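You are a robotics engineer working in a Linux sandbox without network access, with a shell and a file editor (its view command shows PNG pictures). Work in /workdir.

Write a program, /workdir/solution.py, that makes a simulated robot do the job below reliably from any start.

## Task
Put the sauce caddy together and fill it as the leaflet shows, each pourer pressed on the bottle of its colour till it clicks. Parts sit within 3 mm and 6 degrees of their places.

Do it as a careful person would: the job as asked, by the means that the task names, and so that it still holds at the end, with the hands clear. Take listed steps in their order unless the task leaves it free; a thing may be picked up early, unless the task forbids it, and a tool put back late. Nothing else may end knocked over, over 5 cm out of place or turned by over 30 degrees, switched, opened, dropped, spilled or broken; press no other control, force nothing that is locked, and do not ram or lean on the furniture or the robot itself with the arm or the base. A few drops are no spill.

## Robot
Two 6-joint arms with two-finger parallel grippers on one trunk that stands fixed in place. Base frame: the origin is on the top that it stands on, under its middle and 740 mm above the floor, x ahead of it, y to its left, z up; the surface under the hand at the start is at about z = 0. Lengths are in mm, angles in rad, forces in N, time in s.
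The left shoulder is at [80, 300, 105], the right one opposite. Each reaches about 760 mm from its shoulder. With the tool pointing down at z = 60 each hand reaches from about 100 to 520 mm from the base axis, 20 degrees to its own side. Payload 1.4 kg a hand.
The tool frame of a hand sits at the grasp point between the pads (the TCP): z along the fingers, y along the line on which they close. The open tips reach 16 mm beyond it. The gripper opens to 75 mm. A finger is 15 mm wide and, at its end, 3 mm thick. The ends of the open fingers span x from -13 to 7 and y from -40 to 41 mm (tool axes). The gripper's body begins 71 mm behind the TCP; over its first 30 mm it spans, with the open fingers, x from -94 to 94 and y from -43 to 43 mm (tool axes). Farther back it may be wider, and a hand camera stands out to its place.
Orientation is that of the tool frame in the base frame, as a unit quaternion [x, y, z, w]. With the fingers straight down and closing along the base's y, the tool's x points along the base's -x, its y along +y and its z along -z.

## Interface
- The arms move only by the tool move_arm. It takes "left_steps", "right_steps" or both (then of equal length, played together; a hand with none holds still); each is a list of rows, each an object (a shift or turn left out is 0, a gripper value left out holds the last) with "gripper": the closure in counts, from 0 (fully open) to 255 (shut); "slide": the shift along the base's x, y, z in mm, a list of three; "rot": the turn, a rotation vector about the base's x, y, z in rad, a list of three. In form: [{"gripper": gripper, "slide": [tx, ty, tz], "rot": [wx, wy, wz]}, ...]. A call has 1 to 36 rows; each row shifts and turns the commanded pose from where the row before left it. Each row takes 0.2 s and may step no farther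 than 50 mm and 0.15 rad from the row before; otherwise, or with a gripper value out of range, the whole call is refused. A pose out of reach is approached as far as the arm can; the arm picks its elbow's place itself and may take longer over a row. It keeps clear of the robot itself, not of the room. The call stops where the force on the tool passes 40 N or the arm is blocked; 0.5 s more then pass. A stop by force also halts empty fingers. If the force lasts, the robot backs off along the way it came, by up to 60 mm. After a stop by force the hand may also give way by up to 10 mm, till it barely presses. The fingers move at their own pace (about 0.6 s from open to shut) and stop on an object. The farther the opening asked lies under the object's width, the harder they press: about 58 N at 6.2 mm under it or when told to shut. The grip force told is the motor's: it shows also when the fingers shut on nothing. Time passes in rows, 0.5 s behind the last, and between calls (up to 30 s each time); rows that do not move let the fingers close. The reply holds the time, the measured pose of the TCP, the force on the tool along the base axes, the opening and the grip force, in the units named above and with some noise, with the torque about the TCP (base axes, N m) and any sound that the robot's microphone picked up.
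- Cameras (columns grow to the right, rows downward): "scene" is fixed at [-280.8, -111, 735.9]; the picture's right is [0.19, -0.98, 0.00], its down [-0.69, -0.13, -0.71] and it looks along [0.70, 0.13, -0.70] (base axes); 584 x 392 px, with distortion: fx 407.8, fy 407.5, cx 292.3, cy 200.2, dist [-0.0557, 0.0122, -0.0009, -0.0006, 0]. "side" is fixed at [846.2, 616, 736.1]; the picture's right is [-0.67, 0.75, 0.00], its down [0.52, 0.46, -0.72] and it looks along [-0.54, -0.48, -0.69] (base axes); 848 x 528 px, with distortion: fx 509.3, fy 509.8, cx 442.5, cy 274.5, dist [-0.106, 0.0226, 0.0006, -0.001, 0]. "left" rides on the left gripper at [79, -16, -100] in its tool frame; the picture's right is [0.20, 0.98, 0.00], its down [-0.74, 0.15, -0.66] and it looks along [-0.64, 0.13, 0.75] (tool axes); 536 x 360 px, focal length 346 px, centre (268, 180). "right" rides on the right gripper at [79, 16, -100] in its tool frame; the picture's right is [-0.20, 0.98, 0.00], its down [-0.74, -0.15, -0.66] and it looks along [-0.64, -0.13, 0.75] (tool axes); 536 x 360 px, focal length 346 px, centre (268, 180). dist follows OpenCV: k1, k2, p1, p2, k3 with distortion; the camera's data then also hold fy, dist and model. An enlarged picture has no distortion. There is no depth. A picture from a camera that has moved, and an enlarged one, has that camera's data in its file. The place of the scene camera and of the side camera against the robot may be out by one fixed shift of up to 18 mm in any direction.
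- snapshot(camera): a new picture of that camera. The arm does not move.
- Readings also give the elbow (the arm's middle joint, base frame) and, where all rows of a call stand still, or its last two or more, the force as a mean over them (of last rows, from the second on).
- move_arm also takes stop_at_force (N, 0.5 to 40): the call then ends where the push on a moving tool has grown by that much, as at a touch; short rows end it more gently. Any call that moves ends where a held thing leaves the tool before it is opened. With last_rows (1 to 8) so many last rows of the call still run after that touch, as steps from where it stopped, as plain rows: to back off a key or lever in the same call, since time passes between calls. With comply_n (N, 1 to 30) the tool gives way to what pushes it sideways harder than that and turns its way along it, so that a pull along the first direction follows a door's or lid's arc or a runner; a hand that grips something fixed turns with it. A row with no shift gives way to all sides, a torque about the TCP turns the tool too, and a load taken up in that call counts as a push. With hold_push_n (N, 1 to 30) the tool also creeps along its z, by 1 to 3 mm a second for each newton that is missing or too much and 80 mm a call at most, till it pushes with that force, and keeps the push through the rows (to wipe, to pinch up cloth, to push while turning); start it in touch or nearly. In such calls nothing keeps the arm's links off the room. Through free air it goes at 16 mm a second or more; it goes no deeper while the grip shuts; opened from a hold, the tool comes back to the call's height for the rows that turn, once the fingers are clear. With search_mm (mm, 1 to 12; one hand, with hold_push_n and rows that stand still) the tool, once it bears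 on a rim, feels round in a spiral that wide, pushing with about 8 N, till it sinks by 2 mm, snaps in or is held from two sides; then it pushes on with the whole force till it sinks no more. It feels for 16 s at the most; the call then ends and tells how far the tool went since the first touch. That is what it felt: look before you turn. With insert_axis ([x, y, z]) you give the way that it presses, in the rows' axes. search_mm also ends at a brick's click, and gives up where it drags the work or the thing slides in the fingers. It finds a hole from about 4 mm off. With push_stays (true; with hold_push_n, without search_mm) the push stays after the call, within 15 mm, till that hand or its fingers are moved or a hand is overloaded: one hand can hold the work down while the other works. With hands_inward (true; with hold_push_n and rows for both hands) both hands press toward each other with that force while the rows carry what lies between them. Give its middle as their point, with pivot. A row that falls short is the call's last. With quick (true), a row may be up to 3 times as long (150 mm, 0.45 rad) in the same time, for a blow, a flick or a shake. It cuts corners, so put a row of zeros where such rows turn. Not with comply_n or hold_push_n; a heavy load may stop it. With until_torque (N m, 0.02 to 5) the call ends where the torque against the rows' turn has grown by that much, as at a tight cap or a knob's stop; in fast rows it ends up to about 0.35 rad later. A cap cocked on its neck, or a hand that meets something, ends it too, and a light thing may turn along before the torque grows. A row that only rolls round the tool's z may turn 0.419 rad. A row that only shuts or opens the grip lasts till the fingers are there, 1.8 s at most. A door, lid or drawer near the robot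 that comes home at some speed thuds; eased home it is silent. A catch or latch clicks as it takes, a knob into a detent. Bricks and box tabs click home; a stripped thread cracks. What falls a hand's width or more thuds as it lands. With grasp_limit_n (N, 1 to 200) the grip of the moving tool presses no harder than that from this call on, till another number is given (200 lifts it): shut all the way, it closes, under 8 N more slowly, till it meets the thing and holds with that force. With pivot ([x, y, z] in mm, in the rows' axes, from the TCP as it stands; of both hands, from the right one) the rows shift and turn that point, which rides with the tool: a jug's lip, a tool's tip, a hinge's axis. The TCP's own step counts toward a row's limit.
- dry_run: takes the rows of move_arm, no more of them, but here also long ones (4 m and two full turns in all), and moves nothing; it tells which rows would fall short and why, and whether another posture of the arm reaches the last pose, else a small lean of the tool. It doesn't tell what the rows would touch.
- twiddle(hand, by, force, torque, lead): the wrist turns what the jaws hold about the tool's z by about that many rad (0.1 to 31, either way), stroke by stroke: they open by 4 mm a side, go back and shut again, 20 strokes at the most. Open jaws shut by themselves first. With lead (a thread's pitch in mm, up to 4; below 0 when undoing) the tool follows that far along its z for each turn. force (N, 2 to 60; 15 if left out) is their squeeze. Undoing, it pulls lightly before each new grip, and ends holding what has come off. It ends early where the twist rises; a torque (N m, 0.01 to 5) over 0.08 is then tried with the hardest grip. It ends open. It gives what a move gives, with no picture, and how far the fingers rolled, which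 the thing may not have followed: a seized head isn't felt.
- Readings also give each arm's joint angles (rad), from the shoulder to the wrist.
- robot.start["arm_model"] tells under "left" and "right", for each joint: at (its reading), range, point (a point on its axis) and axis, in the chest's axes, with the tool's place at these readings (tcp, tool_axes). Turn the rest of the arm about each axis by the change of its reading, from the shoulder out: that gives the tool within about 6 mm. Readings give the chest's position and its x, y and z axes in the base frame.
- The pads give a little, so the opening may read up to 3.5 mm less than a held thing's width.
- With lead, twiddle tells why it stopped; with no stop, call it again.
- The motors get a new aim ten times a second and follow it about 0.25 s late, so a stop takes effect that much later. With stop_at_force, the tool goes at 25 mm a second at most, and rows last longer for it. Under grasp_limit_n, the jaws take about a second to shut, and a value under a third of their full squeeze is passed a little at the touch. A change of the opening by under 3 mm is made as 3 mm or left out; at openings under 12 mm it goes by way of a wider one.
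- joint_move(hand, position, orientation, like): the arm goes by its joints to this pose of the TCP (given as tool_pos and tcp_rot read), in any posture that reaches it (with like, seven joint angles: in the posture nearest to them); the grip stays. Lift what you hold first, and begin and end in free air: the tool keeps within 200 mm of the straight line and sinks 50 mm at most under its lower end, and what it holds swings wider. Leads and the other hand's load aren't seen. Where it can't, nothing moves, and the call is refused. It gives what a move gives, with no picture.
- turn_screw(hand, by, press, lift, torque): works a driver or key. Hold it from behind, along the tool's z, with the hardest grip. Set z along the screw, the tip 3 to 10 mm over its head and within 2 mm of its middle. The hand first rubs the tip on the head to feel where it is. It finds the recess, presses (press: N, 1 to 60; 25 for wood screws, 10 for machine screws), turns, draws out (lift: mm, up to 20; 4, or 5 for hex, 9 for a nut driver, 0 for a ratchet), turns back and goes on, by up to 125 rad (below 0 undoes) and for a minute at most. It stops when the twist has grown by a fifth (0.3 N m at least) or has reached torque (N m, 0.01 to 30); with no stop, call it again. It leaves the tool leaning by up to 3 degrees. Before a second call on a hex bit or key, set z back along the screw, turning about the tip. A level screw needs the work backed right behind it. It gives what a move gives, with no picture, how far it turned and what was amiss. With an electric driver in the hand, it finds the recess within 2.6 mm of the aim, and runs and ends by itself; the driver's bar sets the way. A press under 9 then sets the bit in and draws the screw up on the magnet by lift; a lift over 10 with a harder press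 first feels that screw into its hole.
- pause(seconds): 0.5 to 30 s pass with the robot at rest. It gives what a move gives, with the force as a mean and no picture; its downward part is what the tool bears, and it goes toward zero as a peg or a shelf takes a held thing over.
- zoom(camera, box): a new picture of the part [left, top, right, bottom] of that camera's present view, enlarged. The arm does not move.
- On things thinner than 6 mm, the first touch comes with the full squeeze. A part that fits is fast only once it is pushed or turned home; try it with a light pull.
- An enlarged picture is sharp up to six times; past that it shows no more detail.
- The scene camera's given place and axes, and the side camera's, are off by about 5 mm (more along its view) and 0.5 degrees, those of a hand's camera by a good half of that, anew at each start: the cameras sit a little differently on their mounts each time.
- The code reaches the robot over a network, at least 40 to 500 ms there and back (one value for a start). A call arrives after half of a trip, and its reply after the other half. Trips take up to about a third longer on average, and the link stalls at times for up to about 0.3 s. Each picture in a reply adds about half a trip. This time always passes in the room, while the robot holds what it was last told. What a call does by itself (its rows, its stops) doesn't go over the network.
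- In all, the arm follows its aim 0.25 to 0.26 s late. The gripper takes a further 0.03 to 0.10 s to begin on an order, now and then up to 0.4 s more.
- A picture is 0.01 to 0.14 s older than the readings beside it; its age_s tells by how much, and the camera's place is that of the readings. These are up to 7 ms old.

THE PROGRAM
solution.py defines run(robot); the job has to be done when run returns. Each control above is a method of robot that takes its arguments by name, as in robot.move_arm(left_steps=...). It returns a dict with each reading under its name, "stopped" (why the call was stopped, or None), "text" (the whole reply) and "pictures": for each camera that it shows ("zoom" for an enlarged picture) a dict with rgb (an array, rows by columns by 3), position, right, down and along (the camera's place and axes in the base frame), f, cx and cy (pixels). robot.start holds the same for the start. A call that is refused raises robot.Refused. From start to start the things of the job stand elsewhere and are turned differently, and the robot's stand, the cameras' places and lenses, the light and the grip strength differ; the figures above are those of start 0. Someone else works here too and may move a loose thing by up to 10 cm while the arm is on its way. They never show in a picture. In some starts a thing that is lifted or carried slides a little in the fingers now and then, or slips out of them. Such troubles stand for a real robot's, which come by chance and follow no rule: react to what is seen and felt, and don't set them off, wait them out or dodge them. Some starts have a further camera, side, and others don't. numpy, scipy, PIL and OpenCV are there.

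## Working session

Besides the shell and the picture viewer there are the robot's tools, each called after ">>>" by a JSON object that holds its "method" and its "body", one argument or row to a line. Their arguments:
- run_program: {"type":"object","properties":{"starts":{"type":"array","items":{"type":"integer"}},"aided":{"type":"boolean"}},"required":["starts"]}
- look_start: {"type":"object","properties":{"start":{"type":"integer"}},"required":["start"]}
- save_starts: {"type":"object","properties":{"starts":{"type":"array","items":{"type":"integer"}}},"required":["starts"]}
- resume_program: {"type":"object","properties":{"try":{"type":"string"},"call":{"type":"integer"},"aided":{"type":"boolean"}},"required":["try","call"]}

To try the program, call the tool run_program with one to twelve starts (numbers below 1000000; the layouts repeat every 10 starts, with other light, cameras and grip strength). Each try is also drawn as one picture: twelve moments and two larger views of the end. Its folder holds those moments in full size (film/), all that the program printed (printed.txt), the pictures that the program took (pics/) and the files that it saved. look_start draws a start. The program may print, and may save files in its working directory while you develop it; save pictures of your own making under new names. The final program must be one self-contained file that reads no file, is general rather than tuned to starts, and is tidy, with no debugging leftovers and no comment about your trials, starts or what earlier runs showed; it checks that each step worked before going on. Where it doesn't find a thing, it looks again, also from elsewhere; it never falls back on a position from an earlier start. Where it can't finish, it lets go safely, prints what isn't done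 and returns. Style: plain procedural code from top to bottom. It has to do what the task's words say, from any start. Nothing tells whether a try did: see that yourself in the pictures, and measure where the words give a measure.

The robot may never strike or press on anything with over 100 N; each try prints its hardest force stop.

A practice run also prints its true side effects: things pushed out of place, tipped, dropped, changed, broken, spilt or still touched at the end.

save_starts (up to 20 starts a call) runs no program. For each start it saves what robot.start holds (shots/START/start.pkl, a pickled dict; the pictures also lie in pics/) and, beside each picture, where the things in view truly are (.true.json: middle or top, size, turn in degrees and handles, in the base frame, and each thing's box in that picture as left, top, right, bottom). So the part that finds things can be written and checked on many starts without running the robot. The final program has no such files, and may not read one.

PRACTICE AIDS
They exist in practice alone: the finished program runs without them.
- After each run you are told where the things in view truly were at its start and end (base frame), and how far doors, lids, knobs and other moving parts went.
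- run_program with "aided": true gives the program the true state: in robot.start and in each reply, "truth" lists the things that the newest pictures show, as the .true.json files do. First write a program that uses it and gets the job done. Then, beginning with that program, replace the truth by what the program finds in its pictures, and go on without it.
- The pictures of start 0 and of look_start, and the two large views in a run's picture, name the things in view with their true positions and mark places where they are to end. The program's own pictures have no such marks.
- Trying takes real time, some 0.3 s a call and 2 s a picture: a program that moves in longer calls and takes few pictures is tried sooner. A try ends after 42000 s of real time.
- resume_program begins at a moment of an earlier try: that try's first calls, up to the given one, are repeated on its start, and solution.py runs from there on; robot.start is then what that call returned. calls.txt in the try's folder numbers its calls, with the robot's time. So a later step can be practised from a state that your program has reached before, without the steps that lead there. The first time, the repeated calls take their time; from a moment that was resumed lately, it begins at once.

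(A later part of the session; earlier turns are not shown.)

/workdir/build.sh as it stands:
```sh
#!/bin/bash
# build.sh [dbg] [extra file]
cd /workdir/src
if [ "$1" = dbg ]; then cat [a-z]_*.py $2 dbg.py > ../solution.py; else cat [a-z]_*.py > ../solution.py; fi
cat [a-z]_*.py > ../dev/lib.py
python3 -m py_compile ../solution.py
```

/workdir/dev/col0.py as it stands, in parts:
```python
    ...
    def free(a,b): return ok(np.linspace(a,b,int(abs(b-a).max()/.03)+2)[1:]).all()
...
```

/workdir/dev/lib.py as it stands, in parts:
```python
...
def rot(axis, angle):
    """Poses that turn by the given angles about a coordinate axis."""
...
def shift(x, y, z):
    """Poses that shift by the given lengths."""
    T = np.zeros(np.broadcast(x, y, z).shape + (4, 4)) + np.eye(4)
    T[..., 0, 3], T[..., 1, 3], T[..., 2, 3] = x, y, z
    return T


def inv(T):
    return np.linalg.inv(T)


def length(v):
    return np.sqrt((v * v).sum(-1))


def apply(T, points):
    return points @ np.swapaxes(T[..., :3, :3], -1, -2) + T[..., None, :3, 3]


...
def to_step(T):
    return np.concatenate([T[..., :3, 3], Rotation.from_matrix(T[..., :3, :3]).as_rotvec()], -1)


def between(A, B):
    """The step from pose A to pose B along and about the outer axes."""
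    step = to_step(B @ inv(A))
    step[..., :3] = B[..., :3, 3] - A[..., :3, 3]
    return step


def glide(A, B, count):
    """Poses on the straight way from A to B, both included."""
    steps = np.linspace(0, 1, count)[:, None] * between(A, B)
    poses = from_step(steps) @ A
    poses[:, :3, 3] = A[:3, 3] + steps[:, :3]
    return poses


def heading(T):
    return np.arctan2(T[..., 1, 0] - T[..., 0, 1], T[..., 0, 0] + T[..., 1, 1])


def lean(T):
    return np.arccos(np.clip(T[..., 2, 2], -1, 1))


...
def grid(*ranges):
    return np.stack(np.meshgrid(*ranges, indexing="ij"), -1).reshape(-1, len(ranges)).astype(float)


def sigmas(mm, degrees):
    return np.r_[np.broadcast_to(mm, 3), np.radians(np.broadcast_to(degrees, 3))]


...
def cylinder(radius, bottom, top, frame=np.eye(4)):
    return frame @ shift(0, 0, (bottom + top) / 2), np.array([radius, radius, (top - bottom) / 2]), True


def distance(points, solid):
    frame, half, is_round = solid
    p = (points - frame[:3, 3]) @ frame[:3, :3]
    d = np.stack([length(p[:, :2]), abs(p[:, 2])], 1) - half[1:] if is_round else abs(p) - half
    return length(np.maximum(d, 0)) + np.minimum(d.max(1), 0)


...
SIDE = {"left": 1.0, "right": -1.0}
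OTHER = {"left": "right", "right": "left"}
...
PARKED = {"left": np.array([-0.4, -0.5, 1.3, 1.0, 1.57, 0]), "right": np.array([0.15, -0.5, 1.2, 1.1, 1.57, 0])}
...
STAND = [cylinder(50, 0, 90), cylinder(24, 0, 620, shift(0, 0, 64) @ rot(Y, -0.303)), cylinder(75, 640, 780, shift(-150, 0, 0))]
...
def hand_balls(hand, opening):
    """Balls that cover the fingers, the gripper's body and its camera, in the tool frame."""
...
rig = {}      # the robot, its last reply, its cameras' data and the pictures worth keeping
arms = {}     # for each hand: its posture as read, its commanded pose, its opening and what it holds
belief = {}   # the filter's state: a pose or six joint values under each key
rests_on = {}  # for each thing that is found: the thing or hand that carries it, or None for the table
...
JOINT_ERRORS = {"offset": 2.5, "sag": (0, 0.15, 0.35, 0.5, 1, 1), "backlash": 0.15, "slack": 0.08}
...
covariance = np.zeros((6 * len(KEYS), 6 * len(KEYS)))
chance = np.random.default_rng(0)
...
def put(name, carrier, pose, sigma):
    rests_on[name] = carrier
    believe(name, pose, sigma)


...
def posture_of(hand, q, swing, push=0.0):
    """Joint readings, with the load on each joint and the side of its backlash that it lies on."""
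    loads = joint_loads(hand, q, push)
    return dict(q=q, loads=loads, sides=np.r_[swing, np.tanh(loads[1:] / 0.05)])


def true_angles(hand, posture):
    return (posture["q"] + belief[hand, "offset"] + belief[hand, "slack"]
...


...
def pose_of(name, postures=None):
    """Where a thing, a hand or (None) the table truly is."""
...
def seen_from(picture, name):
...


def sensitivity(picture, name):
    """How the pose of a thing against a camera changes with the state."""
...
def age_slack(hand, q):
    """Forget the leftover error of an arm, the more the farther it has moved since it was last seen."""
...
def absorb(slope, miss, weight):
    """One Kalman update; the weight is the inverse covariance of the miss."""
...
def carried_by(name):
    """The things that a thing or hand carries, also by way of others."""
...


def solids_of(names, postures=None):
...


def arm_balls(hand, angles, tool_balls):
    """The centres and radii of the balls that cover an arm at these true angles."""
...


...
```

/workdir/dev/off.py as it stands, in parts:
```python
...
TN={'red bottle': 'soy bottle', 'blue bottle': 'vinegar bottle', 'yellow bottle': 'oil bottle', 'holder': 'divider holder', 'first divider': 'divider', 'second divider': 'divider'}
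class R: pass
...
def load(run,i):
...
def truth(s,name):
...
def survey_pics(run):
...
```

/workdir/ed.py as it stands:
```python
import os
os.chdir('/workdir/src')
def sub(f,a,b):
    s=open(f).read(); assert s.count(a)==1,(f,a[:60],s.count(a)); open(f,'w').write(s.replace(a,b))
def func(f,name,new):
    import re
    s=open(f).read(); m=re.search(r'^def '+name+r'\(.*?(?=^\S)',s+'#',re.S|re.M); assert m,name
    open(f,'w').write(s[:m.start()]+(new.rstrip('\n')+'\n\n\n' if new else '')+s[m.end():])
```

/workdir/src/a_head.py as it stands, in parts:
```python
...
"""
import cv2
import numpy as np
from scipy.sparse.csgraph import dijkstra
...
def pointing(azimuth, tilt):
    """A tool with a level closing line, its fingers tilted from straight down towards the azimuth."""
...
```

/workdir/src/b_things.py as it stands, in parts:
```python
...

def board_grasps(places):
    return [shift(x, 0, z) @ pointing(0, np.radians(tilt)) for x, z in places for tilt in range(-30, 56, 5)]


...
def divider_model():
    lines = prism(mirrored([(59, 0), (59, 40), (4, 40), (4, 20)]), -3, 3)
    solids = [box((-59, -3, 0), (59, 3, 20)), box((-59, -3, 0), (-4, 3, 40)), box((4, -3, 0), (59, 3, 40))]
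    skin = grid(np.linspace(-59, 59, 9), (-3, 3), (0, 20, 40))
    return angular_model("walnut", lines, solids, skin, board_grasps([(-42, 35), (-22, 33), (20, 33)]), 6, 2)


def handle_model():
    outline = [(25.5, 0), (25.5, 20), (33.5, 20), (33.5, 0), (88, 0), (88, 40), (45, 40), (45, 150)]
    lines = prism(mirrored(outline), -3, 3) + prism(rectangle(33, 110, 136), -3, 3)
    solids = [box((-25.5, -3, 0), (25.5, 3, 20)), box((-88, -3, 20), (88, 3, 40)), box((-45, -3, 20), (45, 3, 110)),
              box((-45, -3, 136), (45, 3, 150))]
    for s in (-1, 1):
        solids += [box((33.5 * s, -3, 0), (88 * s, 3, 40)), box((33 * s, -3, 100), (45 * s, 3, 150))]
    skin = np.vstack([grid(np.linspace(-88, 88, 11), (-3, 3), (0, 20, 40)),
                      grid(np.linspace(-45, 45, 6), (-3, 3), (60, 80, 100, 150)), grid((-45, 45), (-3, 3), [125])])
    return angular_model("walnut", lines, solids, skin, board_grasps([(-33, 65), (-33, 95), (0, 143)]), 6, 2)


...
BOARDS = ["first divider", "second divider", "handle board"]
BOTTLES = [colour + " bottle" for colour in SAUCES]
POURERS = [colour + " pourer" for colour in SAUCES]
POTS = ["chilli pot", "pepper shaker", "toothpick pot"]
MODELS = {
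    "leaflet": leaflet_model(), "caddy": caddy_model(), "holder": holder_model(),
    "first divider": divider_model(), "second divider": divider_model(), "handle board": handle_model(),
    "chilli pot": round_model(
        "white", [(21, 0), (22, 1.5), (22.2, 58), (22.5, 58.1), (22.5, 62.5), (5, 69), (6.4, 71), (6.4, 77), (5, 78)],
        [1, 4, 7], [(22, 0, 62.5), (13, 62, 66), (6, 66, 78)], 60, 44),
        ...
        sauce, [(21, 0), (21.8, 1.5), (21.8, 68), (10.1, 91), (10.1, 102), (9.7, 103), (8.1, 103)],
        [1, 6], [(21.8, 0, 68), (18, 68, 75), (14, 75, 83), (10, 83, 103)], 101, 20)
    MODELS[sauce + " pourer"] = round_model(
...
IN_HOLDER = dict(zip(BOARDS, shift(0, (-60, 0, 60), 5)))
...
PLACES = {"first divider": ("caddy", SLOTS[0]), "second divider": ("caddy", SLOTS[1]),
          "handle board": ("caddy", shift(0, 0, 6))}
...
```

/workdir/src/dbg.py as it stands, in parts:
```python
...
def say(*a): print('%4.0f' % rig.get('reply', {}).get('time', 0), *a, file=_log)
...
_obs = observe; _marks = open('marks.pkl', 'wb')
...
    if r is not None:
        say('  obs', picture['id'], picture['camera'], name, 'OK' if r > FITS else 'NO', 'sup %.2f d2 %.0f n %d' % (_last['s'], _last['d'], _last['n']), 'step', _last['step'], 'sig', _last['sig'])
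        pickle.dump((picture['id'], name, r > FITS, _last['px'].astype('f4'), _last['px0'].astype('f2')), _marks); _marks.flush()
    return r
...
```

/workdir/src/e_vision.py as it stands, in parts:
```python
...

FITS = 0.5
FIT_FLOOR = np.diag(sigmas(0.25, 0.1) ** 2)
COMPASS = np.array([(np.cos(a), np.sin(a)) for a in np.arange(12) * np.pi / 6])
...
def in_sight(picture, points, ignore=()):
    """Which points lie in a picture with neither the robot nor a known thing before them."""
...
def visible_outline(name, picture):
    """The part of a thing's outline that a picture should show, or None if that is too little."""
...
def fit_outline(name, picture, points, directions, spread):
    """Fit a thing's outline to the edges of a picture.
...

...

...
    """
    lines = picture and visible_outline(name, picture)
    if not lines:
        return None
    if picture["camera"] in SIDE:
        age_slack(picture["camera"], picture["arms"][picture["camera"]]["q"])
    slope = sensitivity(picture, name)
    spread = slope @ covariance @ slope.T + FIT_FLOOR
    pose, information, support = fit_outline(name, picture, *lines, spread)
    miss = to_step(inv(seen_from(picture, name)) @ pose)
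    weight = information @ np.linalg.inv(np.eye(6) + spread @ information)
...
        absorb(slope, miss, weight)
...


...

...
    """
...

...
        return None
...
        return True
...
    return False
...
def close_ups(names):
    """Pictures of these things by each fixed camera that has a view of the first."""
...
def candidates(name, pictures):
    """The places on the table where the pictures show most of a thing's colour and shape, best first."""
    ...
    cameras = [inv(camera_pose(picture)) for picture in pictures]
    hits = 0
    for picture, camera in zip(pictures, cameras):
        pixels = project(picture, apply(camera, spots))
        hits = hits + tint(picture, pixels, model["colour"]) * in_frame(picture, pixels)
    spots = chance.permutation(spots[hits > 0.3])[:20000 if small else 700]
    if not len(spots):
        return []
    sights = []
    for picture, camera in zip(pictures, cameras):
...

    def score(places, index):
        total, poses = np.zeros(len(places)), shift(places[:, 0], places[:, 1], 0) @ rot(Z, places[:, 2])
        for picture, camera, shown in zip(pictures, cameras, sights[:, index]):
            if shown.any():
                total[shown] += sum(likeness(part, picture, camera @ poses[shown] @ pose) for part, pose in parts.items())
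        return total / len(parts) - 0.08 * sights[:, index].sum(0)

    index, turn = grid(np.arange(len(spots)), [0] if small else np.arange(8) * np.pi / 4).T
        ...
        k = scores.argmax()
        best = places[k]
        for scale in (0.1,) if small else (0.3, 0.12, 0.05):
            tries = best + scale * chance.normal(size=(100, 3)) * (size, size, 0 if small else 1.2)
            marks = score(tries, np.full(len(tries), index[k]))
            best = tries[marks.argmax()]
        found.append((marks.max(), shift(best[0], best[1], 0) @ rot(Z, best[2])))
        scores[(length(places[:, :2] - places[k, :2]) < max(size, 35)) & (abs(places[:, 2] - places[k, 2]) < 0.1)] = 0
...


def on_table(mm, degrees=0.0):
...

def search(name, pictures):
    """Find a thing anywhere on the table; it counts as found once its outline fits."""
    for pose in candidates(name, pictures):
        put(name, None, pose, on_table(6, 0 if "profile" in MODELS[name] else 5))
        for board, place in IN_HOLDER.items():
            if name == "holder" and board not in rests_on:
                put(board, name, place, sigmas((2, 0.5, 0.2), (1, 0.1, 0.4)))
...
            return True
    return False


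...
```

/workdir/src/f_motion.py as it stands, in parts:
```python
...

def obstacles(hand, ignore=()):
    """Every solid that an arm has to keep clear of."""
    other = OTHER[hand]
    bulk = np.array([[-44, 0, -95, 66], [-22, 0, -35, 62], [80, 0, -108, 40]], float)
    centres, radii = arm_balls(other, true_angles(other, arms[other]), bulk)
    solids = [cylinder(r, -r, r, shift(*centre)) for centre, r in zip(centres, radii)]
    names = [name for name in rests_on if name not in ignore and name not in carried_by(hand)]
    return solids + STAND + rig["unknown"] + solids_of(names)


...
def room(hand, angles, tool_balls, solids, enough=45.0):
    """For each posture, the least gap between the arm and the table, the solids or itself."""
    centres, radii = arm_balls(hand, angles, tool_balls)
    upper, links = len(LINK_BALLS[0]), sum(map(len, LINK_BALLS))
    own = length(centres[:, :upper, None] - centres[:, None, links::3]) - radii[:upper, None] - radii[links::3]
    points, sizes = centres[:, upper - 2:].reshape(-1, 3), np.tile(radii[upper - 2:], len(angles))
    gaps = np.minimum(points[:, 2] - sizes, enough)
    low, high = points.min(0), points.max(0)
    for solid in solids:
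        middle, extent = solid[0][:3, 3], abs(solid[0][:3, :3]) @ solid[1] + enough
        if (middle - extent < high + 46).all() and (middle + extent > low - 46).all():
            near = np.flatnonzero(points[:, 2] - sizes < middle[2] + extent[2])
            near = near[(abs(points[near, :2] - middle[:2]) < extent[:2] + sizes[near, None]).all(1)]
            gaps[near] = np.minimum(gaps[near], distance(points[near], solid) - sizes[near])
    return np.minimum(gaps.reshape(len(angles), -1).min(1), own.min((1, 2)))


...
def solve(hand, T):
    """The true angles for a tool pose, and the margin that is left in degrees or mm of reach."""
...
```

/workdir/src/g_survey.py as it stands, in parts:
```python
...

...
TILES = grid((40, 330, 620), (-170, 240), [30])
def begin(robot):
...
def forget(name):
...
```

```bash
cd /workdir; cat > e_tmp.py <<'EOF'
from ed import *
func('e_vision.py','observe','''def observe(name, picture):
    """Look for a thing where it is believed to be, and learn from it if it is there.

    Gives the share of its outline that fits, or None if the picture can't tell.
    """
    lines = picture and visible_outline(name, picture)
    if not lines:
        return None
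    if picture["camera"] in SIDE:
        age_slack(picture["camera"], picture["arms"][picture["camera"]]["q"])
    slope = sensitivity(picture, name)
    spread = slope @ covariance @ slope.T + FIT_FLOOR
    pose, information, support = fit_outline(name, picture, *lines, spread)
    miss = to_step(inv(seen_from(picture, name)) @ pose)
    weight = information @ np.linalg.inv(np.eye(6) + spread @ information)
    if miss @ weight @ miss > 30:
        return min(support, FITS - 0.15)
    if support > FITS:
        absorb(slope, miss, weight)
    return support


def confirm(name, pictures):
    """Whether the pictures that show most of a thing agree that it is where it is believed to be.

    None if none of them can tell. Nothing is learnt unless they agree.
    """
    def detail(picture):
        lines = visible_outline(name, picture)
        return len(lines[0]) * min(picture["f"] / length(seen_from(picture, name)[:3, 3]), 2) if lines else 0

    before = dict(belief), covariance.copy()
    shares = [observe(name, picture) for picture in sorted(pictures, key=detail, reverse=True)[:8]]
    shares = [share for share in shares if share is not None]
    if not shares:
        return None
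    if np.mean(shares + [FITS - 0.08]) > FITS:
        return True
    belief.update(before[0])
    covariance[:] = before[1]
    return False
''')
sub('e_vision.py','FIT_FLOOR =','FITS = 0.5\nFIT_FLOOR =')
sub('e_vision.py','''    sights = np.array([in_sight(picture, spots, [name] + carried_by(name)) for picture in pictures])
''','''    sights = []
    for picture, camera in zip(pictures, cameras):
        eye = inv(camera)[:3, 3]
        behind = eye + (spots - eye) * (eye[2] - 2) / (eye[2] - spots[0, 2]) if small else spots
        sights.append(in_sight(picture, behind, [name] + carried_by(name)))
    sights = np.array(sights)
''')
sub('e_vision.py','return sorted(found, key=lambda entry: -entry[0])','return [pose for _, pose in sorted(found, key=lambda entry: -entry[0])]')
func('e_vision.py','search','''def search(name, pictures):
    """Find a thing anywhere on the table; it counts as found once its outline fits."""
    for pose in candidates(name, pictures):
        put(name, None, pose, on_table(6, 0 if "profile" in MODELS[name] else 5))
        for board, place in IN_HOLDER.items():
            if name == "holder" and board not in rests_on:
                put(board, name, place, sigmas((2, 0.5, 0.2), (1, 0.1, 0.4)))
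        views = [picture for picture in pictures if visible_outline(name, picture)]
        if confirm(name, views if len(views) > 4 else views + close_ups([name] + carried_by(name))):
            return True
    return False
''')
sub('g_survey.py','SMALL = BOTTLES + POTS + POURERS','SMALL = BOTTLES + POURERS + POTS[::-1]')
sub('dbg.py','''def observe(name, picture, learn=True):
    r = _obs(name, picture, learn)
    if r is not None:
        say('  obs' if learn else '  try', picture['id'], picture['camera'], name, 'OK' if r else 'NO',''','''def observe(name, picture):
    r = _obs(name, picture)
    if r is not None:
        say('  obs', picture['id'], picture['camera'], name, 'OK' if r > FITS else 'NO',''')
sub('dbg.py',"name, r, _last['px']","name, r > FITS, _last['px']")
EOF
python3 e_tmp.py; ./build.sh dbg; cd dev; cat > t14.py <<'EOF'
from off import *
import sys,time
lib.close_ups=lambda n:[]
for run in sys.argv[1:]:
    s=int(run.split('start')[1]); P=survey_pics(run); o=[]; t0=time.time()
    for name in SMALL:
        if not search(name,P): forget(name); o.append(name+' MISSING')
    off=pose_of('caddy')[:2,3]-truth(s,'caddy')[:2]
    print(run,o,[(pose_of(n)[:2,3]-off-truth(s,n)[:2]).round().astype(int).tolist() for n in SMALL if n in rests_on],'%.0fs'%(time.time()-t0))
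EOF
python3 t14.py 012_start{20,22,38,23,26,31}
```

```text
012_start20 ['chilli pot MISSING'] [[1, -2], [-2, -2], [-1, -3], [-2, 0], [-3, -1], [0, -1], [-1, -1], [-2, -1]] 11s
012_start22 [] [[1, -1], [-2, -1], [2, 2], [-1, -1], [0, 0], [0, -2], [-1, 0], [-1, -1], [0, 0]] 12s
012_start38 ['red bottle MISSING', 'chilli pot MISSING'] [[-1, -3], [-2, -2], [-2, -2], [-1, -3], [-2, -1], [-2, -1], [-2, -2]] 19s
012_start23 [] [[-2, 1], [-1, 3], [-2, 0], [-2, 4], [0, 3], [-2, 2], [-3, 1], [-1, 4], [-2, 4]] 11s
012_start26 [] [[-3, 4], [-5, -3], [-4, 2], [-4, 5], [0, 1], [-2, 0], [-3, -1], [2, 3], [-2, 2]] 10s
012_start31 [] [[-3, 1], [0, 2], [-1, 1], [-3, 1], [0, 1], [-2, 0], [-2, 1], [-1, 1], [-1, -1]] 12s
```

```bash
cd /workdir
cat > src/h_plan.py <<'EOF'
# ------------------------------------------------------------------ choosing grasps and places

SPARE_TO_TAKE, SPARE_TO_LET_GO = 22, 8
DETOUR = 2.5  # what it costs to handle a thing once more


def loose_things():
    return [name for name in SMALL if name in rests_on and rests_on[name] is None]


def backed_off(name, tools, way=45):
    """Where the tool comes from to take a thing, and goes to after letting go."""
    return shift(0, 0, way) @ tools if "profile" in MODELS[name] else tools @ shift(0, 0, -way)


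def clear_height(name, carrier):
    """How far a thing has to rise to be free of what it rests on."""
    return {None: 0, "holder": 12, "caddy": 40}.get(carrier, 11)


def strain(tools, margin, gap):
    """What it costs to work near the ends of the joints, near other things, or with a leaning tool."""
    cost = (5 / np.maximum(margin, 0.1)) ** 2 + (3 / np.maximum(gap, 0.1)) ** 2 + (2 * (1 - lean(tools) / np.pi) * 2) ** 2
    return np.where((margin > 1.5) & (gap > 1), cost, np.inf)


def grade(hand, ways, opening, solids):
    """The cost of each way; the last axis before the poses runs along a way."""
    angles, margin = solve(hand, ways)
    margin = margin.min(-1)
    gap, reached = np.zeros(margin.shape), margin > 1.5
    if reached.any():
        gaps = room(hand, angles[reached].reshape(-1, 6), hand_balls(hand, opening), solids, 15)
        gap[reached] = gaps.reshape(reached.sum(), -1).min(1)
    return strain(ways[..., 0, :, :], margin, gap)


def ways_at(name, carrier, pose, grips):
    """For each like-looking turn of a thing and each grip: the tool at it, backed off, and with it lifted free."""
    tools = pose @ MODELS[name]["turns"][:, None] @ grips
    return np.stack([tools, backed_off(name, tools), shift(0, 0, clear_height(name, carrier) + 10) @ tools], -3)


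def grade_at(hand, name, carrier, pose, spare, ignore, grips=None):
    """The cost of each turn and grip with which a hand may take or leave a thing at a pose."""
    model = MODELS[name]
    ways = ways_at(name, carrier, pose, model["grasps"] if grips is None else grips)
    solids = obstacles(hand, [name, *carried_by(name), *ignore], PARKED[OTHER[hand]])
    return grade(hand, ways, min(75, model["grip"] + spare), solids), ways


def spare_on(carrier):
    return SPARE_TO_TAKE if carrier in (None, "holder") else SPARE_TO_LET_GO + 2


def best_transfer(name, carrier, place, ignore=(), hands=SIDE):
    """The cheapest way for one hand to bring a thing to a place on a carrier: cost, hand, both ways and the grasp."""
    best = (np.inf, None, None, None, None)
    for hand in hands:
        taking, take_ways = grade_at(hand, name, rests_on[name], pose_of(name), spare_on(rests_on[name]), ignore)
        usable = np.flatnonzero(taking.min(0) < best[0])
        if not len(usable):
            continue
        grasps = MODELS[name]["grasps"][usable]
        leaving, leave_ways = grade_at(hand, name, carrier, pose_of(carrier) @ place, SPARE_TO_LET_GO, ignore, grasps)
        totals = taking[:, usable].min(0) + leaving.min(0)
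        k = totals.argmin()
        if totals[k] < best[0]:
            take, leave = take_ways[taking[:, usable[k]].argmin(), usable[k]], leave_ways[leaving[:, k].argmin(), k]
            best = (totals[k], hand, take, leave, grasps[k])
    return best


def blockers(hand, ways, opening, names):
    """Those of the things that the hand comes too near to on its ways."""
    angles = solve(hand, ways)[0].reshape(-1, 6)
    balls = hand_balls(hand, opening)
    centres, radii = arm_balls(hand, angles, balls)
    points, sizes = centres.reshape(-1, 3), np.tile(radii, len(angles))
    return [name for name in names if min((distance(points, solid) - sizes).min() for solid in solids_of([name])) < 6]


def free_spots(name, count, keep_out=()):
    """Places in the middle of the table with room round them, and away from the given points."""
    spots = np.c_[chance.uniform(130, 470, 3000), chance.uniform(-240, 260, 3000), np.full(3000, 15)]
    solids = STAND + solids_of([other for other in rests_on if other != name and rests_on[other] not in SIDE])
    gaps = np.min([distance(spots, solid) for solid in solids], 0)
    if len(keep_out):
        gaps = np.minimum(gaps, cdist(spots[:, :2], keep_out[:, :2]).min(1) - 10)
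    spots = spots[np.argsort(-np.minimum(gaps, 70), kind="stable")[:min(count, (gaps > 40).sum())]]
    return shift(spots[:, 0], spots[:, 1], 0)


def best_stopover(name, keep_out=()):
    """The place on the table that a thing is best brought to on its way to the caddy: cost and pose."""
    carrier, place = PLACES[name]
    spots = free_spots(name, 40, keep_out)
    if not len(spots):
        return np.inf, None
    legs = []
    for on, pose, spare in ((rests_on[name], pose_of(name), spare_on(rests_on[name])),
                            (carrier, final_pose(name), SPARE_TO_LET_GO)):
        legs.append([grade_at(hand, name, on, pose, spare, ())[0].min(0) for hand in SIDE])
    there = np.array([[grade_at(hand, name, None, spot, SPARE_TO_TAKE, (), MODELS[name]["grasps"])[0].min(0)
                       for hand in SIDE] for spot in spots[:14]])
    costs = (there + legs[0]).min((1, 2)) + np.minimum((there + legs[1]).min((1, 2)), 20)
    return costs.min(), spots[costs.argmin()]


def final_pose(name):
    """Where a part is to end, as the caddy now stands."""
    carrier, place = PLACES[name]
    return (final_pose(carrier) if carrier in PLACES else pose_of(carrier)) @ place


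def swept(name, goal):
    """Poses of a thing that slides to a goal, and the points that it passes."""
    poses = glide(pose_of(name), goal, 9)
    parts = [name] + carried_by(name)
    skin = np.vstack([apply(inv(pose_of(name)) @ pose_of(part), MODELS[part]["skin"]) for part in parts])
    return poses, apply(poses, skin).reshape(-1, 3)


def best_drag(name, goal):
    """The cheapest way to slide a thing to a goal: cost, hand, grasp, and the loose things that are in the way."""
    poses, points = swept(name, goal)
    parts, loose, model = [name] + carried_by(name), loose_things(), MODELS[name]
    fixed = STAND + solids_of([other for other in rests_on if other not in parts + loose])
    gaps = np.min([distance(points, solid) for solid in fixed], 0).reshape(len(poses), -1).min(1)
    best = (np.inf, None, None, [])
    if gaps[1:].min() < min(15, gaps[0] - 1):
        return best
    under = [other for other in loose if distance(points, cylinder(22, 0, 200, pose_of(other))).min() < 14]
    tools = poses[::2] @ model["grasps"][:, None]
    ways = np.concatenate([tools, backed_off(name, tools[:, [0, -1]])], 1)
    opening = model["grip"] + SPARE_TO_TAKE
    for hand in SIDE:
        costs = grade(hand, ways, opening, obstacles(hand, parts + loose, PARKED[OTHER[hand]]))
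        costs += grade(hand, ways[:, [0, -2]], opening, solids_of(carried_by(name))) / 2
        for k in np.argsort(costs)[:6]:
            if costs[k] < best[0]:
                others = sorted({*under, *blockers(hand, ways[k], opening, loose)})
                if costs[k] + DETOUR * len(others) < best[0]:
                    best = (costs[k] + DETOUR * len(others), hand, model["grasps"][k], others)
    return best


def rehearse(names, moved, limit=np.inf):
    """What it would cost to put these parts in their places, had some things been moved to other poses."""
    kept = dict(belief), dict(rests_on)
    belief.update(moved)
    total = 0.0
    for name in names:
        carrier, place = PLACES[name]
        cost = best_transfer(name, carrier, place, loose_things())[0]
        if name not in BOARDS and cost > DETOUR:
            leaving = [grade_at(hand, name, carrier, final_pose(name), SPARE_TO_LET_GO, loose_things())[0] for hand in SIDE]
            cost = min(cost, np.min(leaving) + DETOUR + 1)
        total += cost
        rests_on[name], belief[name] = carrier, place
        if total > limit:
            break
    belief.update(kept[0])
    rests_on.update(kept[1])
    return total


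def reach_costs(caddy_poses):
    """A quick estimate of rehearse for many poses of the caddy: it only minds the joints and the caddy's own parts."""
    back, built, total = inv(pose_of("caddy")), list(MODELS["caddy"]["solids"]), 0
    for name in PLACES:
        model, place, options = MODELS[name], back @ final_pose(name), []
        ways = ways_at(name, PLACES[name][0], place, model["grasps"])[::2 if "profile" in model else 1]
        for hand in SIDE:
            taking = grade_at(hand, name, rests_on[name], pose_of(name), SPARE_TO_TAKE, loose_things() + ["caddy"])[0].min(0)
            taking = taking if name in BOARDS else np.minimum(taking, DETOUR + 1)
            balls = hand_balls(hand, model["grip"] + SPARE_TO_LET_GO)
            points = apply(ways[:, :, 0], balls[:, :3])
            gaps = np.min([distance(points.reshape(-1, 3), solid) for solid in built], 0).reshape(points.shape[:-1])
            gaps = (np.minimum(gaps, points[..., 2]) - balls[:, 3]).min(-1)
            fit = (gaps > 1) & (taking < np.inf)
            margin = solve(hand, caddy_poses[:, None, None] @ ways[fit][:, ::2])[1].min(-1)
            costs = strain(ways[fit][:, 0], margin, gaps[fit]) + np.broadcast_to(taking, fit.shape)[fit]
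            options.append(costs.min(1, initial=np.inf))
        total = total + np.minimum(*options)
        built += [(place @ frame, half, is_round) for frame, half, is_round in model["solids"]]
    return total


def choose_holder_pose():
    """A pose near the holder's own at which every board in it can be taken."""
    def taking(pose):
        shifted = pose @ inv(pose_of("holder"))
        ignore = loose_things() + ["caddy", "holder"] + BOARDS
        return sum(min(grade_at(hand, board, "holder", shifted @ pose_of(board), SPARE_TO_TAKE, ignore)[0].min()
                       for hand in SIDE) for board in carried_by("holder"))

    here = pose_of("holder")
    options = [(taking(here) - DETOUR, 0, here)]
    for k, (dx, dy) in enumerate(grid((0, -20, -40, -60, -80, -100), (-40, -20, 0, 20, 40))):
        pose = shift(dx, dy, 0) @ here
        options.append((taking(pose) + np.hypot(dx, dy) / 40, k + 1, pose))
    return min(options)[2]


def choose_caddy_pose(holder_pose):
    """The pose of the caddy, its own if that will do, at which it is easiest to put together and fill."""
    here, count = pose_of("caddy"), 700
    offsets = chance.normal(size=(count, 2)) * 80 + np.clip(((320, 30) - here[:2, 3]) / 2, -70, 70)
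    turns = np.clip(chance.normal(0, 1, count), -2.6, 2.6)
    poses = shift(offsets[:, 0], offsets[:, 1], 0) @ here @ rot(Z, turns)
    poses = poses[(poses[:, 0, 3] > 200) & (abs(poses[:, 1, 3] - 20) < max(240, abs(here[1, 3] - 20)))]
    steps = between(here, poses)
    efforts = length(steps[:, :2]) / 100 + abs(steps[:, 5])
    spots = np.array([pose_of(name)[:3, 3] for name in loose_things()])
    passed = np.array([apply(inv(glide(here, pose, 7)), spots) for pose in poses])
    crowd = (length(np.maximum(abs(passed[..., :2]) - (93, 64), 0)).min(1) < 36).sum(1)
    standing, belief["holder"] = belief["holder"], holder_pose
    estimates = reach_costs(poses) + efforts + DETOUR * crowd
    best, tried = (rehearse(PLACES, {}) - DETOUR, here), 0
    for k in np.argsort(estimates):
        if estimates[k] >= best[0] or tried == 6:
            break
        dragging = best_drag("caddy", poses[k])[0] + efforts[k]
        if dragging < np.inf:
            cost = dragging + rehearse(PLACES, {"caddy": poses[k]}, best[0] - dragging)
            best, tried = min(best, (cost, poses[k]), key=lambda option: option[0]), tried + (best[0] < np.inf)
    belief["holder"] = standing
    return best[1]


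EOF
cat > e_tmp.py <<'EOF'
from ed import *
func('f_motion.py','obstacles','''def obstacles(hand, ignore=(), other_angles=None):
    """Every solid that an arm has to keep clear of."""
    other = OTHER[hand]
    bulk = np.array([[-44, 0, -95, 66], [-22, 0, -35, 62], [80, 0, -108, 40]], float)
    centres, radii = arm_balls(other, true_angles(other, arms[other]) if other_angles is None else other_angles, bulk)
    solids = [cylinder(r, -r, r, shift(*centre)) for centre, r in zip(centres, radii)]
    names = [name for name in rests_on if name not in ignore and name not in carried_by(hand)]
    return solids + STAND + rig["unknown"] + solids_of(names)
''')
sub('f_motion.py','''    gaps = np.minimum(points[:, 2] - sizes, enough)
''','''    gaps = points[:, 2] - sizes
    gaps = np.minimum(gaps + 6 * ((gaps > 2) & (sizes < 3.5)), enough)  # fingertips may come close to the table
''')
sub('h_plan.py','(2 * (1 - lean(tools) / np.pi) * 2) ** 2','(4 - 4 * lean(tools) / np.pi) ** 2')
sub('b_things.py','(10, 83, 103)], 101, 20)','(10, 83, 103)], 64, 44)')
EOF
python3 e_tmp.py; ./build.sh dbg; cd dev; cat >> off.py <<'EOF'
def truth_all(s):
    import json; out=[]
    for f in glob.glob('/workdir/shots/%d/pics/*.true.json'%(s%10))+glob.glob('/workdir/shots/%d/pics/*.true.json'%(s%10+10)):
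        j=json.load(open(f)); out+=j if isinstance(j,list) else j.get('things',j)
    return {t['name']:t for t in out}
def world(s):
    r=R(); r.start=pickle.load(open('/workdir/shots/%d/start.pkl'%s,'rb')); begin(r); rig['unknown']=[]; T=truth_all(s)
    for h in SIDE:
        for e in JOINT_ERRORS: belief[h,e]=np.zeros(6)
        arms[h].update(posture_of(h,PARKED[h],0))
    for n in ['leaflet','caddy','holder']+SMALL:
        t=T[TN.get(n,n)]; P=shift(*t['centre'][:2],0)@rot(Z,np.radians(t['yaw'])); put(n,None,P,on_table(1))
    for b,p in IN_HOLDER.items(): put(b,'holder',p,on_table(1))
def ps(P): return '(%.0f,%.0f,%.0f)'%(P[0,3],P[1,3],np.degrees(heading(P)))
EOF
cat > t16.py <<'EOF'
from off import *
import sys,time
for s in map(int,sys.argv[1:]):
    world(s); t0=time.time(); H=choose_holder_pose(); t1=time.time(); C=choose_caddy_pose(H); t2=time.time()
    print('L%d'%s,'holder',ps(pose_of('holder')),ps(H),'caddy',ps(pose_of('caddy')),ps(C),'t %.0f %.0f'%(t1-t0,t2-t1))
    for n,P in (('caddy',C),('holder',H)):
        if not np.allclose(P,pose_of(n)): d=best_drag(n,P); print('   drag',n,'%.1f'%d[0],d[1],d[3]); belief[n]=P
    o=[]
    for n,(c,p) in PLACES.items():
        a=best_transfer(n,c,p); b=best_transfer(n,c,p,loose_things()) if a[0]>2 else a
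        o.append('%s %.1f%s%s%s'%(n[:3],a[0],'/%.1f'%b[0] if b[0]<a[0]-.5 else '',b[1][0] if b[1] else '-','%.0f'%(180-np.degrees(lean(b[4]))) if b[1] else ''))
        rests_on[n],belief[n]=c,p
    print('   ',' | '.join(o),flush=True)
EOF
(python3 t16.py 0 1 2 3 4 > /tmp/a.txt 2>&1 & python3 t16.py 5 6 7 8 9 > /tmp/b.txt 2>&1; wait); cat /tmp/a.txt /tmp/b.txt
```

```text
L0 holder (537,388,-157) (537,388,-157) caddy (515,100,48) (385,200,44) t 1 13
   drag caddy 0.4 left []
    fir 0.3l10 | sec 0.4l10 | han 0.6l15 | red 1.1l30 | blu 0.9l10 | yel 0.6l10 | red 0.6l10 | blu 0.7l10 | yel 1.1l20 | chi 0.7l10 | pep 1.0l10 | too 0.9l10
L1 holder (732,-108,166) (632,-148,166) caddy (453,-60,30) (361,-104,46) t 0 9
   drag caddy 0.3 right []
   drag holder inf None []
    fir 2.3r45 | sec 2.4/1.5r35 | han 1.1r30 | red 0.4r0 | blu 0.8r0 | yel 0.7r10 | red 0.8r20 | blu 1.8l40 | yel 0.8r20 | chi 0.8r0 | pep 3.0r20 | too 0.8r10
L2 holder (535,435,-153) (535,435,-153) caddy (334,119,121) (334,119,121) t 1 5
    fir 0.4l10 | sec 0.4l15 | han 0.6l15 | red 0.9l20 | blu 0.9l0 | yel 0.8l10 | red 0.8l20 | blu 0.7l10 | yel 0.7l20 | chi 0.7l10 | pep 1.0l0 | too 0.7l0
L3 holder (701,34,166) (641,54,166) caddy (437,26,-89) (372,245,-39) t 0 10
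   drag caddy 2.7 left ['chilli pot']
   drag holder 1.7 left []
    fir 3.1/1.7l40 | sec inf/1.8l40 | han 2.2l45 | red 0.5l10 | blu 0.7l0 | yel 0.6l10 | red 0.7l10 | blu 0.7l10 | yel 0.7l20 | chi 1.1l10 | pep 0.7l0 | too 1.3l10
L4 holder (633,59,176) (633,59,176) caddy (404,-106,50) (304,-24,52) t 0 7
   drag caddy 0.2 right []
    fir 1.6l35 | sec 1.8l40 | han 2.9r50 | red 0.5r10 | blu 0.8r0 | yel 0.8l10 | red 0.7r10 | blu 0.8r10 | yel 0.7l20 | chi 0.8r0 | pep 0.9r0 | too 1.1l10
L5 holder (662,112,-158) (602,152,-158) caddy (428,27,-177) (336,139,136) t 0 10
   drag caddy 0.2 left []
   drag holder 0.8 left []
    fir 0.6l20 | sec 1.4l25 | han 2.2l45 | red 0.9r20 | blu 4.0/2.9l50 | yel 0.7l10 | red 0.8l20 | blu 0.7l10 | yel 0.6l10 | chi 0.7l10 | pep 0.8l0 | too 0.9l10
L6 holder (525,431,-146) (525,431,-146) caddy (455,135,41) (385,193,14) t 1 14
   drag caddy 0.2 left []
    fir 0.3l10 | sec 0.4l10 | han 0.6l15 | red 0.5l0 | blu 2.9l50 | yel 0.5l10 | red 0.6l10 | blu 0.7l10 | yel 1.4l30 | chi 0.7l0 | pep 1.0l0 | too inf-
L7 holder (717,22,173) (637,62,173) caddy (401,-17,173) (401,-17,173) t 0 4
   drag holder 1.8 left []
    fir 1.4l35 | sec 2.6/1.8l40 | han 2.5l45 | red 2.0r40 | blu 2.6r20 | yel 0.6l10 | red 1.4r30 | blu 1.1r20 | yel 1.2l20 | chi 1.9l20 | pep 1.6l10 | too 1.2r10
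L8 holder (605,399,-139) (605,399,-139) caddy (293,331,-14) (293,331,-14) t 1 4
    fir 0.6l20 | sec 0.9l25 | han 1.9l40 | red 1.3l30 | blu 1.5l10 | yel 0.4l10 | red 0.7l10 | blu 1.2l20 | yel 0.5l10 | chi 0.9l0 | pep 1.6l10 | too 1.1l10
L9 holder (564,-134,172) (564,-134,172) caddy (360,129,-56) (311,126,-84) t 1 7
   drag caddy 0.1 left []
    fir 1.1r30 | sec 0.6r20 | han 0.7r20 | red 1.4l30 | blu 0.9l10 | yel 0.8r20 | red 0.5l10 | blu 0.6l10 | yel 0.7l20 | chi 2.1l40 | pep 0.9l0 | too 1.3l20
```

```bash
cd /workdir/dev; cat > t17.py <<'EOF'
from off import *
for s in (1,3,5,7):
    world(s); H=pose_of('holder'); print('L',s)
    for hand in SIDE:
        tools=H@MODELS['holder']['grasps']; m=solve(hand,tools)[1].reshape(6,-1)
        g=room(hand,solve(hand,tools)[0],hand_balls(hand,40),obstacles(hand,['holder','caddy']+SMALL)).reshape(6,-1)
        print(hand,'holder margin',m[3:].round().tolist(),'gap',g[4].round().tolist())
        for b in BOARDS:
            c,w=grade_at(hand,b,'holder',pose_of(b),22,SMALL+['caddy']); i,f=np.unravel_index(c.argmin(),c.shape); print('   ',b,'%.1f'%c.min(),'tilt %.0f'%(180-np.degrees(lean(w[i,f,0]))),f//18,solve(hand,w[i,f])[1].round(1),end='')
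        print()
EOF
python3 t17.py
```

```text
L 1
left holder margin [[-160.0, -139.0, -118.0, -98.0, -78.0, -58.0, -39.0], [-177.0, -157.0, -136.0, -116.0, -97.0, -78.0, -59.0], [-199.0, -179.0, -159.0, -140.0, -121.0, -102.0, -84.0]] gap [-34.0, -29.0, -24.0, -18.0, -13.0, -7.0, -3.0]
    first divider inf tilt 30 0 [-132.5 -119.9 -137. ]    second divider inf tilt 30 0 [-150.3 -138.  -154.7]    handle board inf tilt 30 0 [-170.7 -160.9 -175.9]
right holder margin [[-136.0, -119.0, -102.0, -85.0, -68.0, -52.0, -35.0], [-102.0, -84.0, -66.0, -48.0, -30.0, -13.0, 4.0], [-71.0, -52.0, -33.0, -15.0, 4.0, 22.0, 40.0]] gap [-19.0, -15.0, -10.0, -5.0, 0.0, 5.0, 9.0]
    first divider inf tilt 30 0 [-111.8 -104.1 -116.6]    second divider inf tilt 30 0 [-76.  -67.9 -81. ]    handle board 1.6 tilt 55 0 [27.  47.  20.1]
L 3
left holder margin [[-77.0, -56.0, -34.0, -13.0, 7.0, 28.0, 47.0], [-84.0, -63.0, -42.0, -21.0, -1.0, 20.0, 39.0], [-97.0, -76.0, -56.0, -35.0, -15.0, 5.0, 24.0]] gap [-15.0, -10.0, -4.0, 8.0, 11.0, 11.0, 9.0]
    first divider 1.3 tilt 50 0 [29.9 54.3 23.8]    second divider 1.4 tilt 50 0 [21.7 45.8 15.8]    handle board 4.0 tilt 55 0 [ 9.7 35.   3.2]
right holder margin [[-181.0, -167.0, -153.0, -138.0, -124.0, -111.0, -97.0], [-137.0, -122.0, -107.0, -92.0, -77.0, -62.0, -48.0], [-96.0, -80.0, -64.0, -48.0, -32.0, -16.0, -1.0]] gap [-27.0, -23.0, -19.0, -15.0, -10.0, -5.0, -7.0]
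    first divider inf tilt 30 0 [-159.5 -154.5 -163.9]    second divider inf tilt 30 0 [-114.3 -109.  -119.1]    handle board inf tilt 30 0 [-72.7 -69.3 -78.8]
L 5
left holder margin [[-7.0, 10.0, 26.0, 43.0, 54.0, 58.0, 55.0], [-46.0, -31.0, -15.0, 0.0, 15.0, 31.0, 46.0], [-89.0, -74.0, -60.0, -46.0, -31.0, -17.0, -3.0]] gap [-6.0, -4.0, 6.0, 11.0, 11.0, 11.0, 9.0]
    first divider 0.7 tilt 35 0 [28.3 31.4 20.5]    second divider 1.3 tilt 45 0 [18.1 25.5 11.2]    handle board inf tilt 30 0 [-67.8 -66.5 -74.1]
right holder margin [[-136.0, -116.0, -96.0, -76.0, -56.0, -37.0, -18.0], [-120.0, -99.0, -78.0, -58.0, -37.0, -18.0, 1.0], [-108.0, -87.0, -66.0, -45.0, -24.0, -4.0, 15.0]] gap [-23.0, -18.0, -12.0, -6.0, -1.0, 10.0, 9.0]
    first divider inf tilt 30 0 [-109.4  -97.7 -114. ]    second divider inf tilt 30 0 [-92.  -80.  -96.8]    handle board inf tilt 30 0 [-78.2 -68.2 -84.1]
L 7
left holder margin [[-90.0, -69.0, -48.0, -28.0, -7.0, 13.0, 32.0], [-106.0, -85.0, -65.0, -45.0, -25.0, -5.0, 13.0], [-126.0, -107.0, -87.0, -67.0, -48.0, -29.0, -11.0]] gap [-20.0, -15.0, -9.0, -4.0, 8.0, 13.0, 9.0]
    first divider 1.6 tilt 55 0 [33.3 60.8 27.9]    second divider 1.8 tilt 55 0 [15.1 41.6  9.8]    handle board inf tilt 30 0 [ -98.3  -89.7 -104.1]
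right holder margin [[-174.0, -157.0, -141.0, -124.0, -108.0, -92.0, -77.0], [-136.0, -119.0, -102.0, -85.0, -67.0, -51.0, -34.0], [-103.0, -84.0, -66.0, -48.0, -30.0, -13.0, 5.0]] gap [-26.0, -22.0, -18.0, -13.0, -8.0, -5.0, 1.0]
    first divider inf tilt 30 0 [-150.1 -142.6 -154.5]    second divider inf tilt 30 0 [-111.7 -103.7 -116.4]    handle board inf tilt 30 0 [-76.6 -70.4 -82.6]
```

```bash
cd /workdir; cat > e_tmp.py <<'EOF'
from ed import *
func('h_plan.py','choose_holder_pose','''def far_from(pose, home):
    step = between(home, pose)
    return length(step[:2]) > 38 or abs(step[5]) > 0.4


def choose_holder_pose():
    """The pose of the holder, its own if that will do, at which every board in it can be taken."""
    def taking(pose):
        with supposing({"holder": pose}):
            return sum(min(grade_at(hand, board, "holder", pose_of(board), SPARE_TO_TAKE, loose_things())[0].min()
                           for hand in SIDE) for board in carried_by("holder"))

    here = pose_of("holder")
    with supposing({"caddy": OUT_OF_THE_WAY}):
        best = (taking(here) - DETOUR, here)
        for dx, dy, turn in grid((-20, -35, -55, -75, -95), (0, 15, -15, 40, -40), (0, 0.3, -0.3)):
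            pose = shift(dx, dy, 0) @ here @ rot(Z, turn)
            cost = np.hypot(dx, dy) / 50 + abs(turn) + DETOUR * far_from(pose, here)
            for further in (taking, lambda pose: best_drag("holder", pose)[0]):
                cost += further(pose) if cost < best[0] else 0
            if cost < best[0]:
                best = (cost, pose)
    return best[1]
''')
func('h_plan.py','rehearse','''@contextmanager
def supposing(poses):
    """Think things over as if some stood at other poses."""
    kept = dict(belief), dict(rests_on)
    belief.update(poses)
    try:
        yield
    finally:
        belief.update(kept[0])
        rests_on.update(kept[1])


def rehearse(caddy_pose, holder_pose, limit=np.inf):
    """What the whole job would cost with the caddy and the holder at these poses."""
    with supposing({"caddy": caddy_pose}):
        total = 0.0 if np.allclose(holder_pose, pose_of("holder")) else best_drag("holder", holder_pose)[0]
        belief["holder"] = holder_pose
        for name, (carrier, place) in PLACES.items():
            if total > limit:
                break
            cost = best_transfer(name, carrier, place, loose_things())[0]
            if name not in BOARDS and cost > DETOUR:
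                leaving = [grade_at(hand, name, carrier, final_pose(name), SPARE_TO_LET_GO, loose_things())[0] for hand in SIDE]
                cost = min(cost, np.min(leaving) + DETOUR + 1)
            total += cost
            rests_on[name], belief[name] = carrier, place
    return total
''')
sub('h_plan.py','''    standing, belief["holder"] = belief["holder"], holder_pose
    estimates = reach_costs(poses) + efforts + DETOUR * crowd
    best, tried = (rehearse(PLACES, {}) - DETOUR, here), 0
''','''    with supposing({"holder": holder_pose}):
        estimates = reach_costs(poses) + efforts + DETOUR * crowd
    best, tried = (rehearse(here, holder_pose) - 2 * DETOUR, here), 0
''')
sub('h_plan.py','rehearse(PLACES, {"caddy": poses[k]}, best[0] - dragging)','rehearse(poses[k], holder_pose, best[0] - dragging)')
sub('h_plan.py','    belief["holder"] = standing\n','')
sub('h_plan.py','DETOUR = 2.5 ','OUT_OF_THE_WAY = shift(-2000, 0, 0)\nDETOUR = 2.5 ')
sub('a_head.py','import cv2\n','from contextlib import contextmanager\n\nimport cv2\n')
sub('b_things.py','''def board_grasps(places):
    return [shift(x, 0, z) @ pointing(0, np.radians(tilt)) for x, z in places for tilt in range(-30, 56, 5)]''','''def board_grasps(places):
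    """Grasps at (x, z) of a board, with tilts between the given degrees."""
    return [shift(x, 0, z) @ pointing(0, np.radians(tilt)) for x, z, least, most in places for tilt in range(least, most + 1, 5)]''')
sub('b_things.py','board_grasps([(-42, 35), (-22, 33), (20, 33)])','board_grasps([(-42, 35, 0, 55), (-22, 33, -20, 55), (20, 33, -20, 20)])')
sub('b_things.py','board_grasps([(-33, 65), (-33, 95), (0, 143)])','board_grasps([(-37, 65, 30, 65), (-37, 95, 15, 80), (0, 143, -20, 60)])')
EOF
python3 e_tmp.py; ./build.sh dbg; cd dev; (python3 t16.py 0 1 2 3 4 > /tmp/a.txt 2>&1 & python3 t16.py 5 6 7 8 9 > /tmp/b.txt 2>&1; wait); cat /tmp/a.txt /tmp/b.txt
```

```text
L0 holder (537,388,-157) (537,388,-157) caddy (515,100,48) (359,177,27) t 0 16
   drag caddy 0.4 left []
    fir 0.3l10 | sec 0.4l10 | han 0.7l20 | red 1.1l30 | blu 0.5l10 | yel 0.7l10 | red 0.6l10 | blu 0.8l10 | yel 1.0l20 | chi 0.7l10 | pep 0.9l0 | too 0.9l10
L1 holder (732,-108,166) (697,-108,-177) caddy (453,-60,30) (361,-104,46) t 1 16
   drag caddy 0.3 right []
   drag holder 2.1 right []
    fir 7.3r55 | sec inf/2.9r50 | han 2.2r45 | red 0.4r0 | blu 0.8r0 | yel 0.7r10 | red 0.8r20 | blu 1.8l40 | yel 0.8r20 | chi 0.8r0 | pep 3.0r20 | too 0.8r10
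L2 holder (535,435,-153) (535,435,-153) caddy (334,119,121) (334,119,121) t 0 5
    fir 0.4l10 | sec 0.4l15 | han 0.6l20 | red 0.9l20 | blu 0.9l0 | yel 0.8l10 | red 0.8l20 | blu 0.7l10 | yel 0.7l20 | chi 0.7l10 | pep 1.0l0 | too 0.7l0
L3 holder (701,34,166) (701,34,166) caddy (437,26,-89) (372,245,-39) t 0 11
   drag caddy 2.7 left ['chilli pot']
    fir inf/3.4l55 | sec inf/3.4l55 | han 3.7l55 | red 0.5l10 | blu 0.7l0 | yel 0.6l10 | red 0.7l10 | blu 0.7l10 | yel 0.7l20 | chi 1.1l10 | pep 0.7l0 | too 1.3l10
L4 holder (633,59,176) (633,59,176) caddy (404,-106,50) (304,-24,52) t 0 7
   drag caddy 0.2 right []
    fir 1.6l35 | sec 1.8l40 | han 2.9r50 | red 0.5r10 | blu 0.8r0 | yel 0.8l10 | red 0.7r10 | blu 0.8r10 | yel 0.7l20 | chi 0.8r0 | pep 0.9r0 | too 1.1l10
L5 holder (662,112,-158) (662,112,-158) caddy (428,27,-177) (374,90,-173) t 0 13
   drag caddy 0.2 left []
    fir 1.7l40 | sec 2.8l50 | han 3.8r60 | red 2.4/1.4r30 | blu 2.6r20 | yel 0.6l10 | red 0.8l20 | blu 1.1l20 | yel 0.7l10 | chi 1.0l0 | pep 1.2l0 | too 1.7l30
L6 holder (525,431,-146) (525,431,-146) caddy (455,135,41) (385,193,14) t 0 14
   drag caddy 0.2 left []
    fir 0.3l10 | sec 0.4l10 | han 0.7l20 | red 0.5l0 | blu 2.9l50 | yel 0.5l10 | red 0.6l10 | blu 0.7l10 | yel 1.4l30 | chi 0.7l0 | pep 1.0l0 | too inf-
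L7 holder (717,22,173) (717,22,173) caddy (401,-17,173) (401,-17,173) t 0 4
    fir 3.5l55 | sec inf- | han inf/4.4r65 | red 2.0r40 | blu 2.6r20 | yel 0.6l10 | red 1.4r30 | blu 1.1r20 | yel 1.2l20 | chi 1.9l20 | pep 1.6l10 | too 1.2r10
L8 holder (605,399,-139) (605,399,-139) caddy (293,331,-14) (293,331,-14) t 0 4
    fir 0.6l20 | sec 0.9l25 | han 1.9l40 | red 1.3l30 | blu 1.5l10 | yel 0.4l10 | red 0.7l10 | blu 1.2l20 | yel 0.5l10 | chi 0.9l0 | pep 1.6l10 | too 1.1l10
L9 holder (564,-134,172) (564,-134,172) caddy (360,129,-56) (311,126,-84) t 0 7
   drag caddy 0.1 left []
    fir 1.1r30 | sec 0.6r20 | han 0.9r25 | red 1.4l30 | blu 0.9l10 | yel 0.8r20 | red 0.5l10 | blu 0.6l10 | yel 0.7l20 | chi 2.1l40 | pep 0.9l0 | too 1.3l20
```

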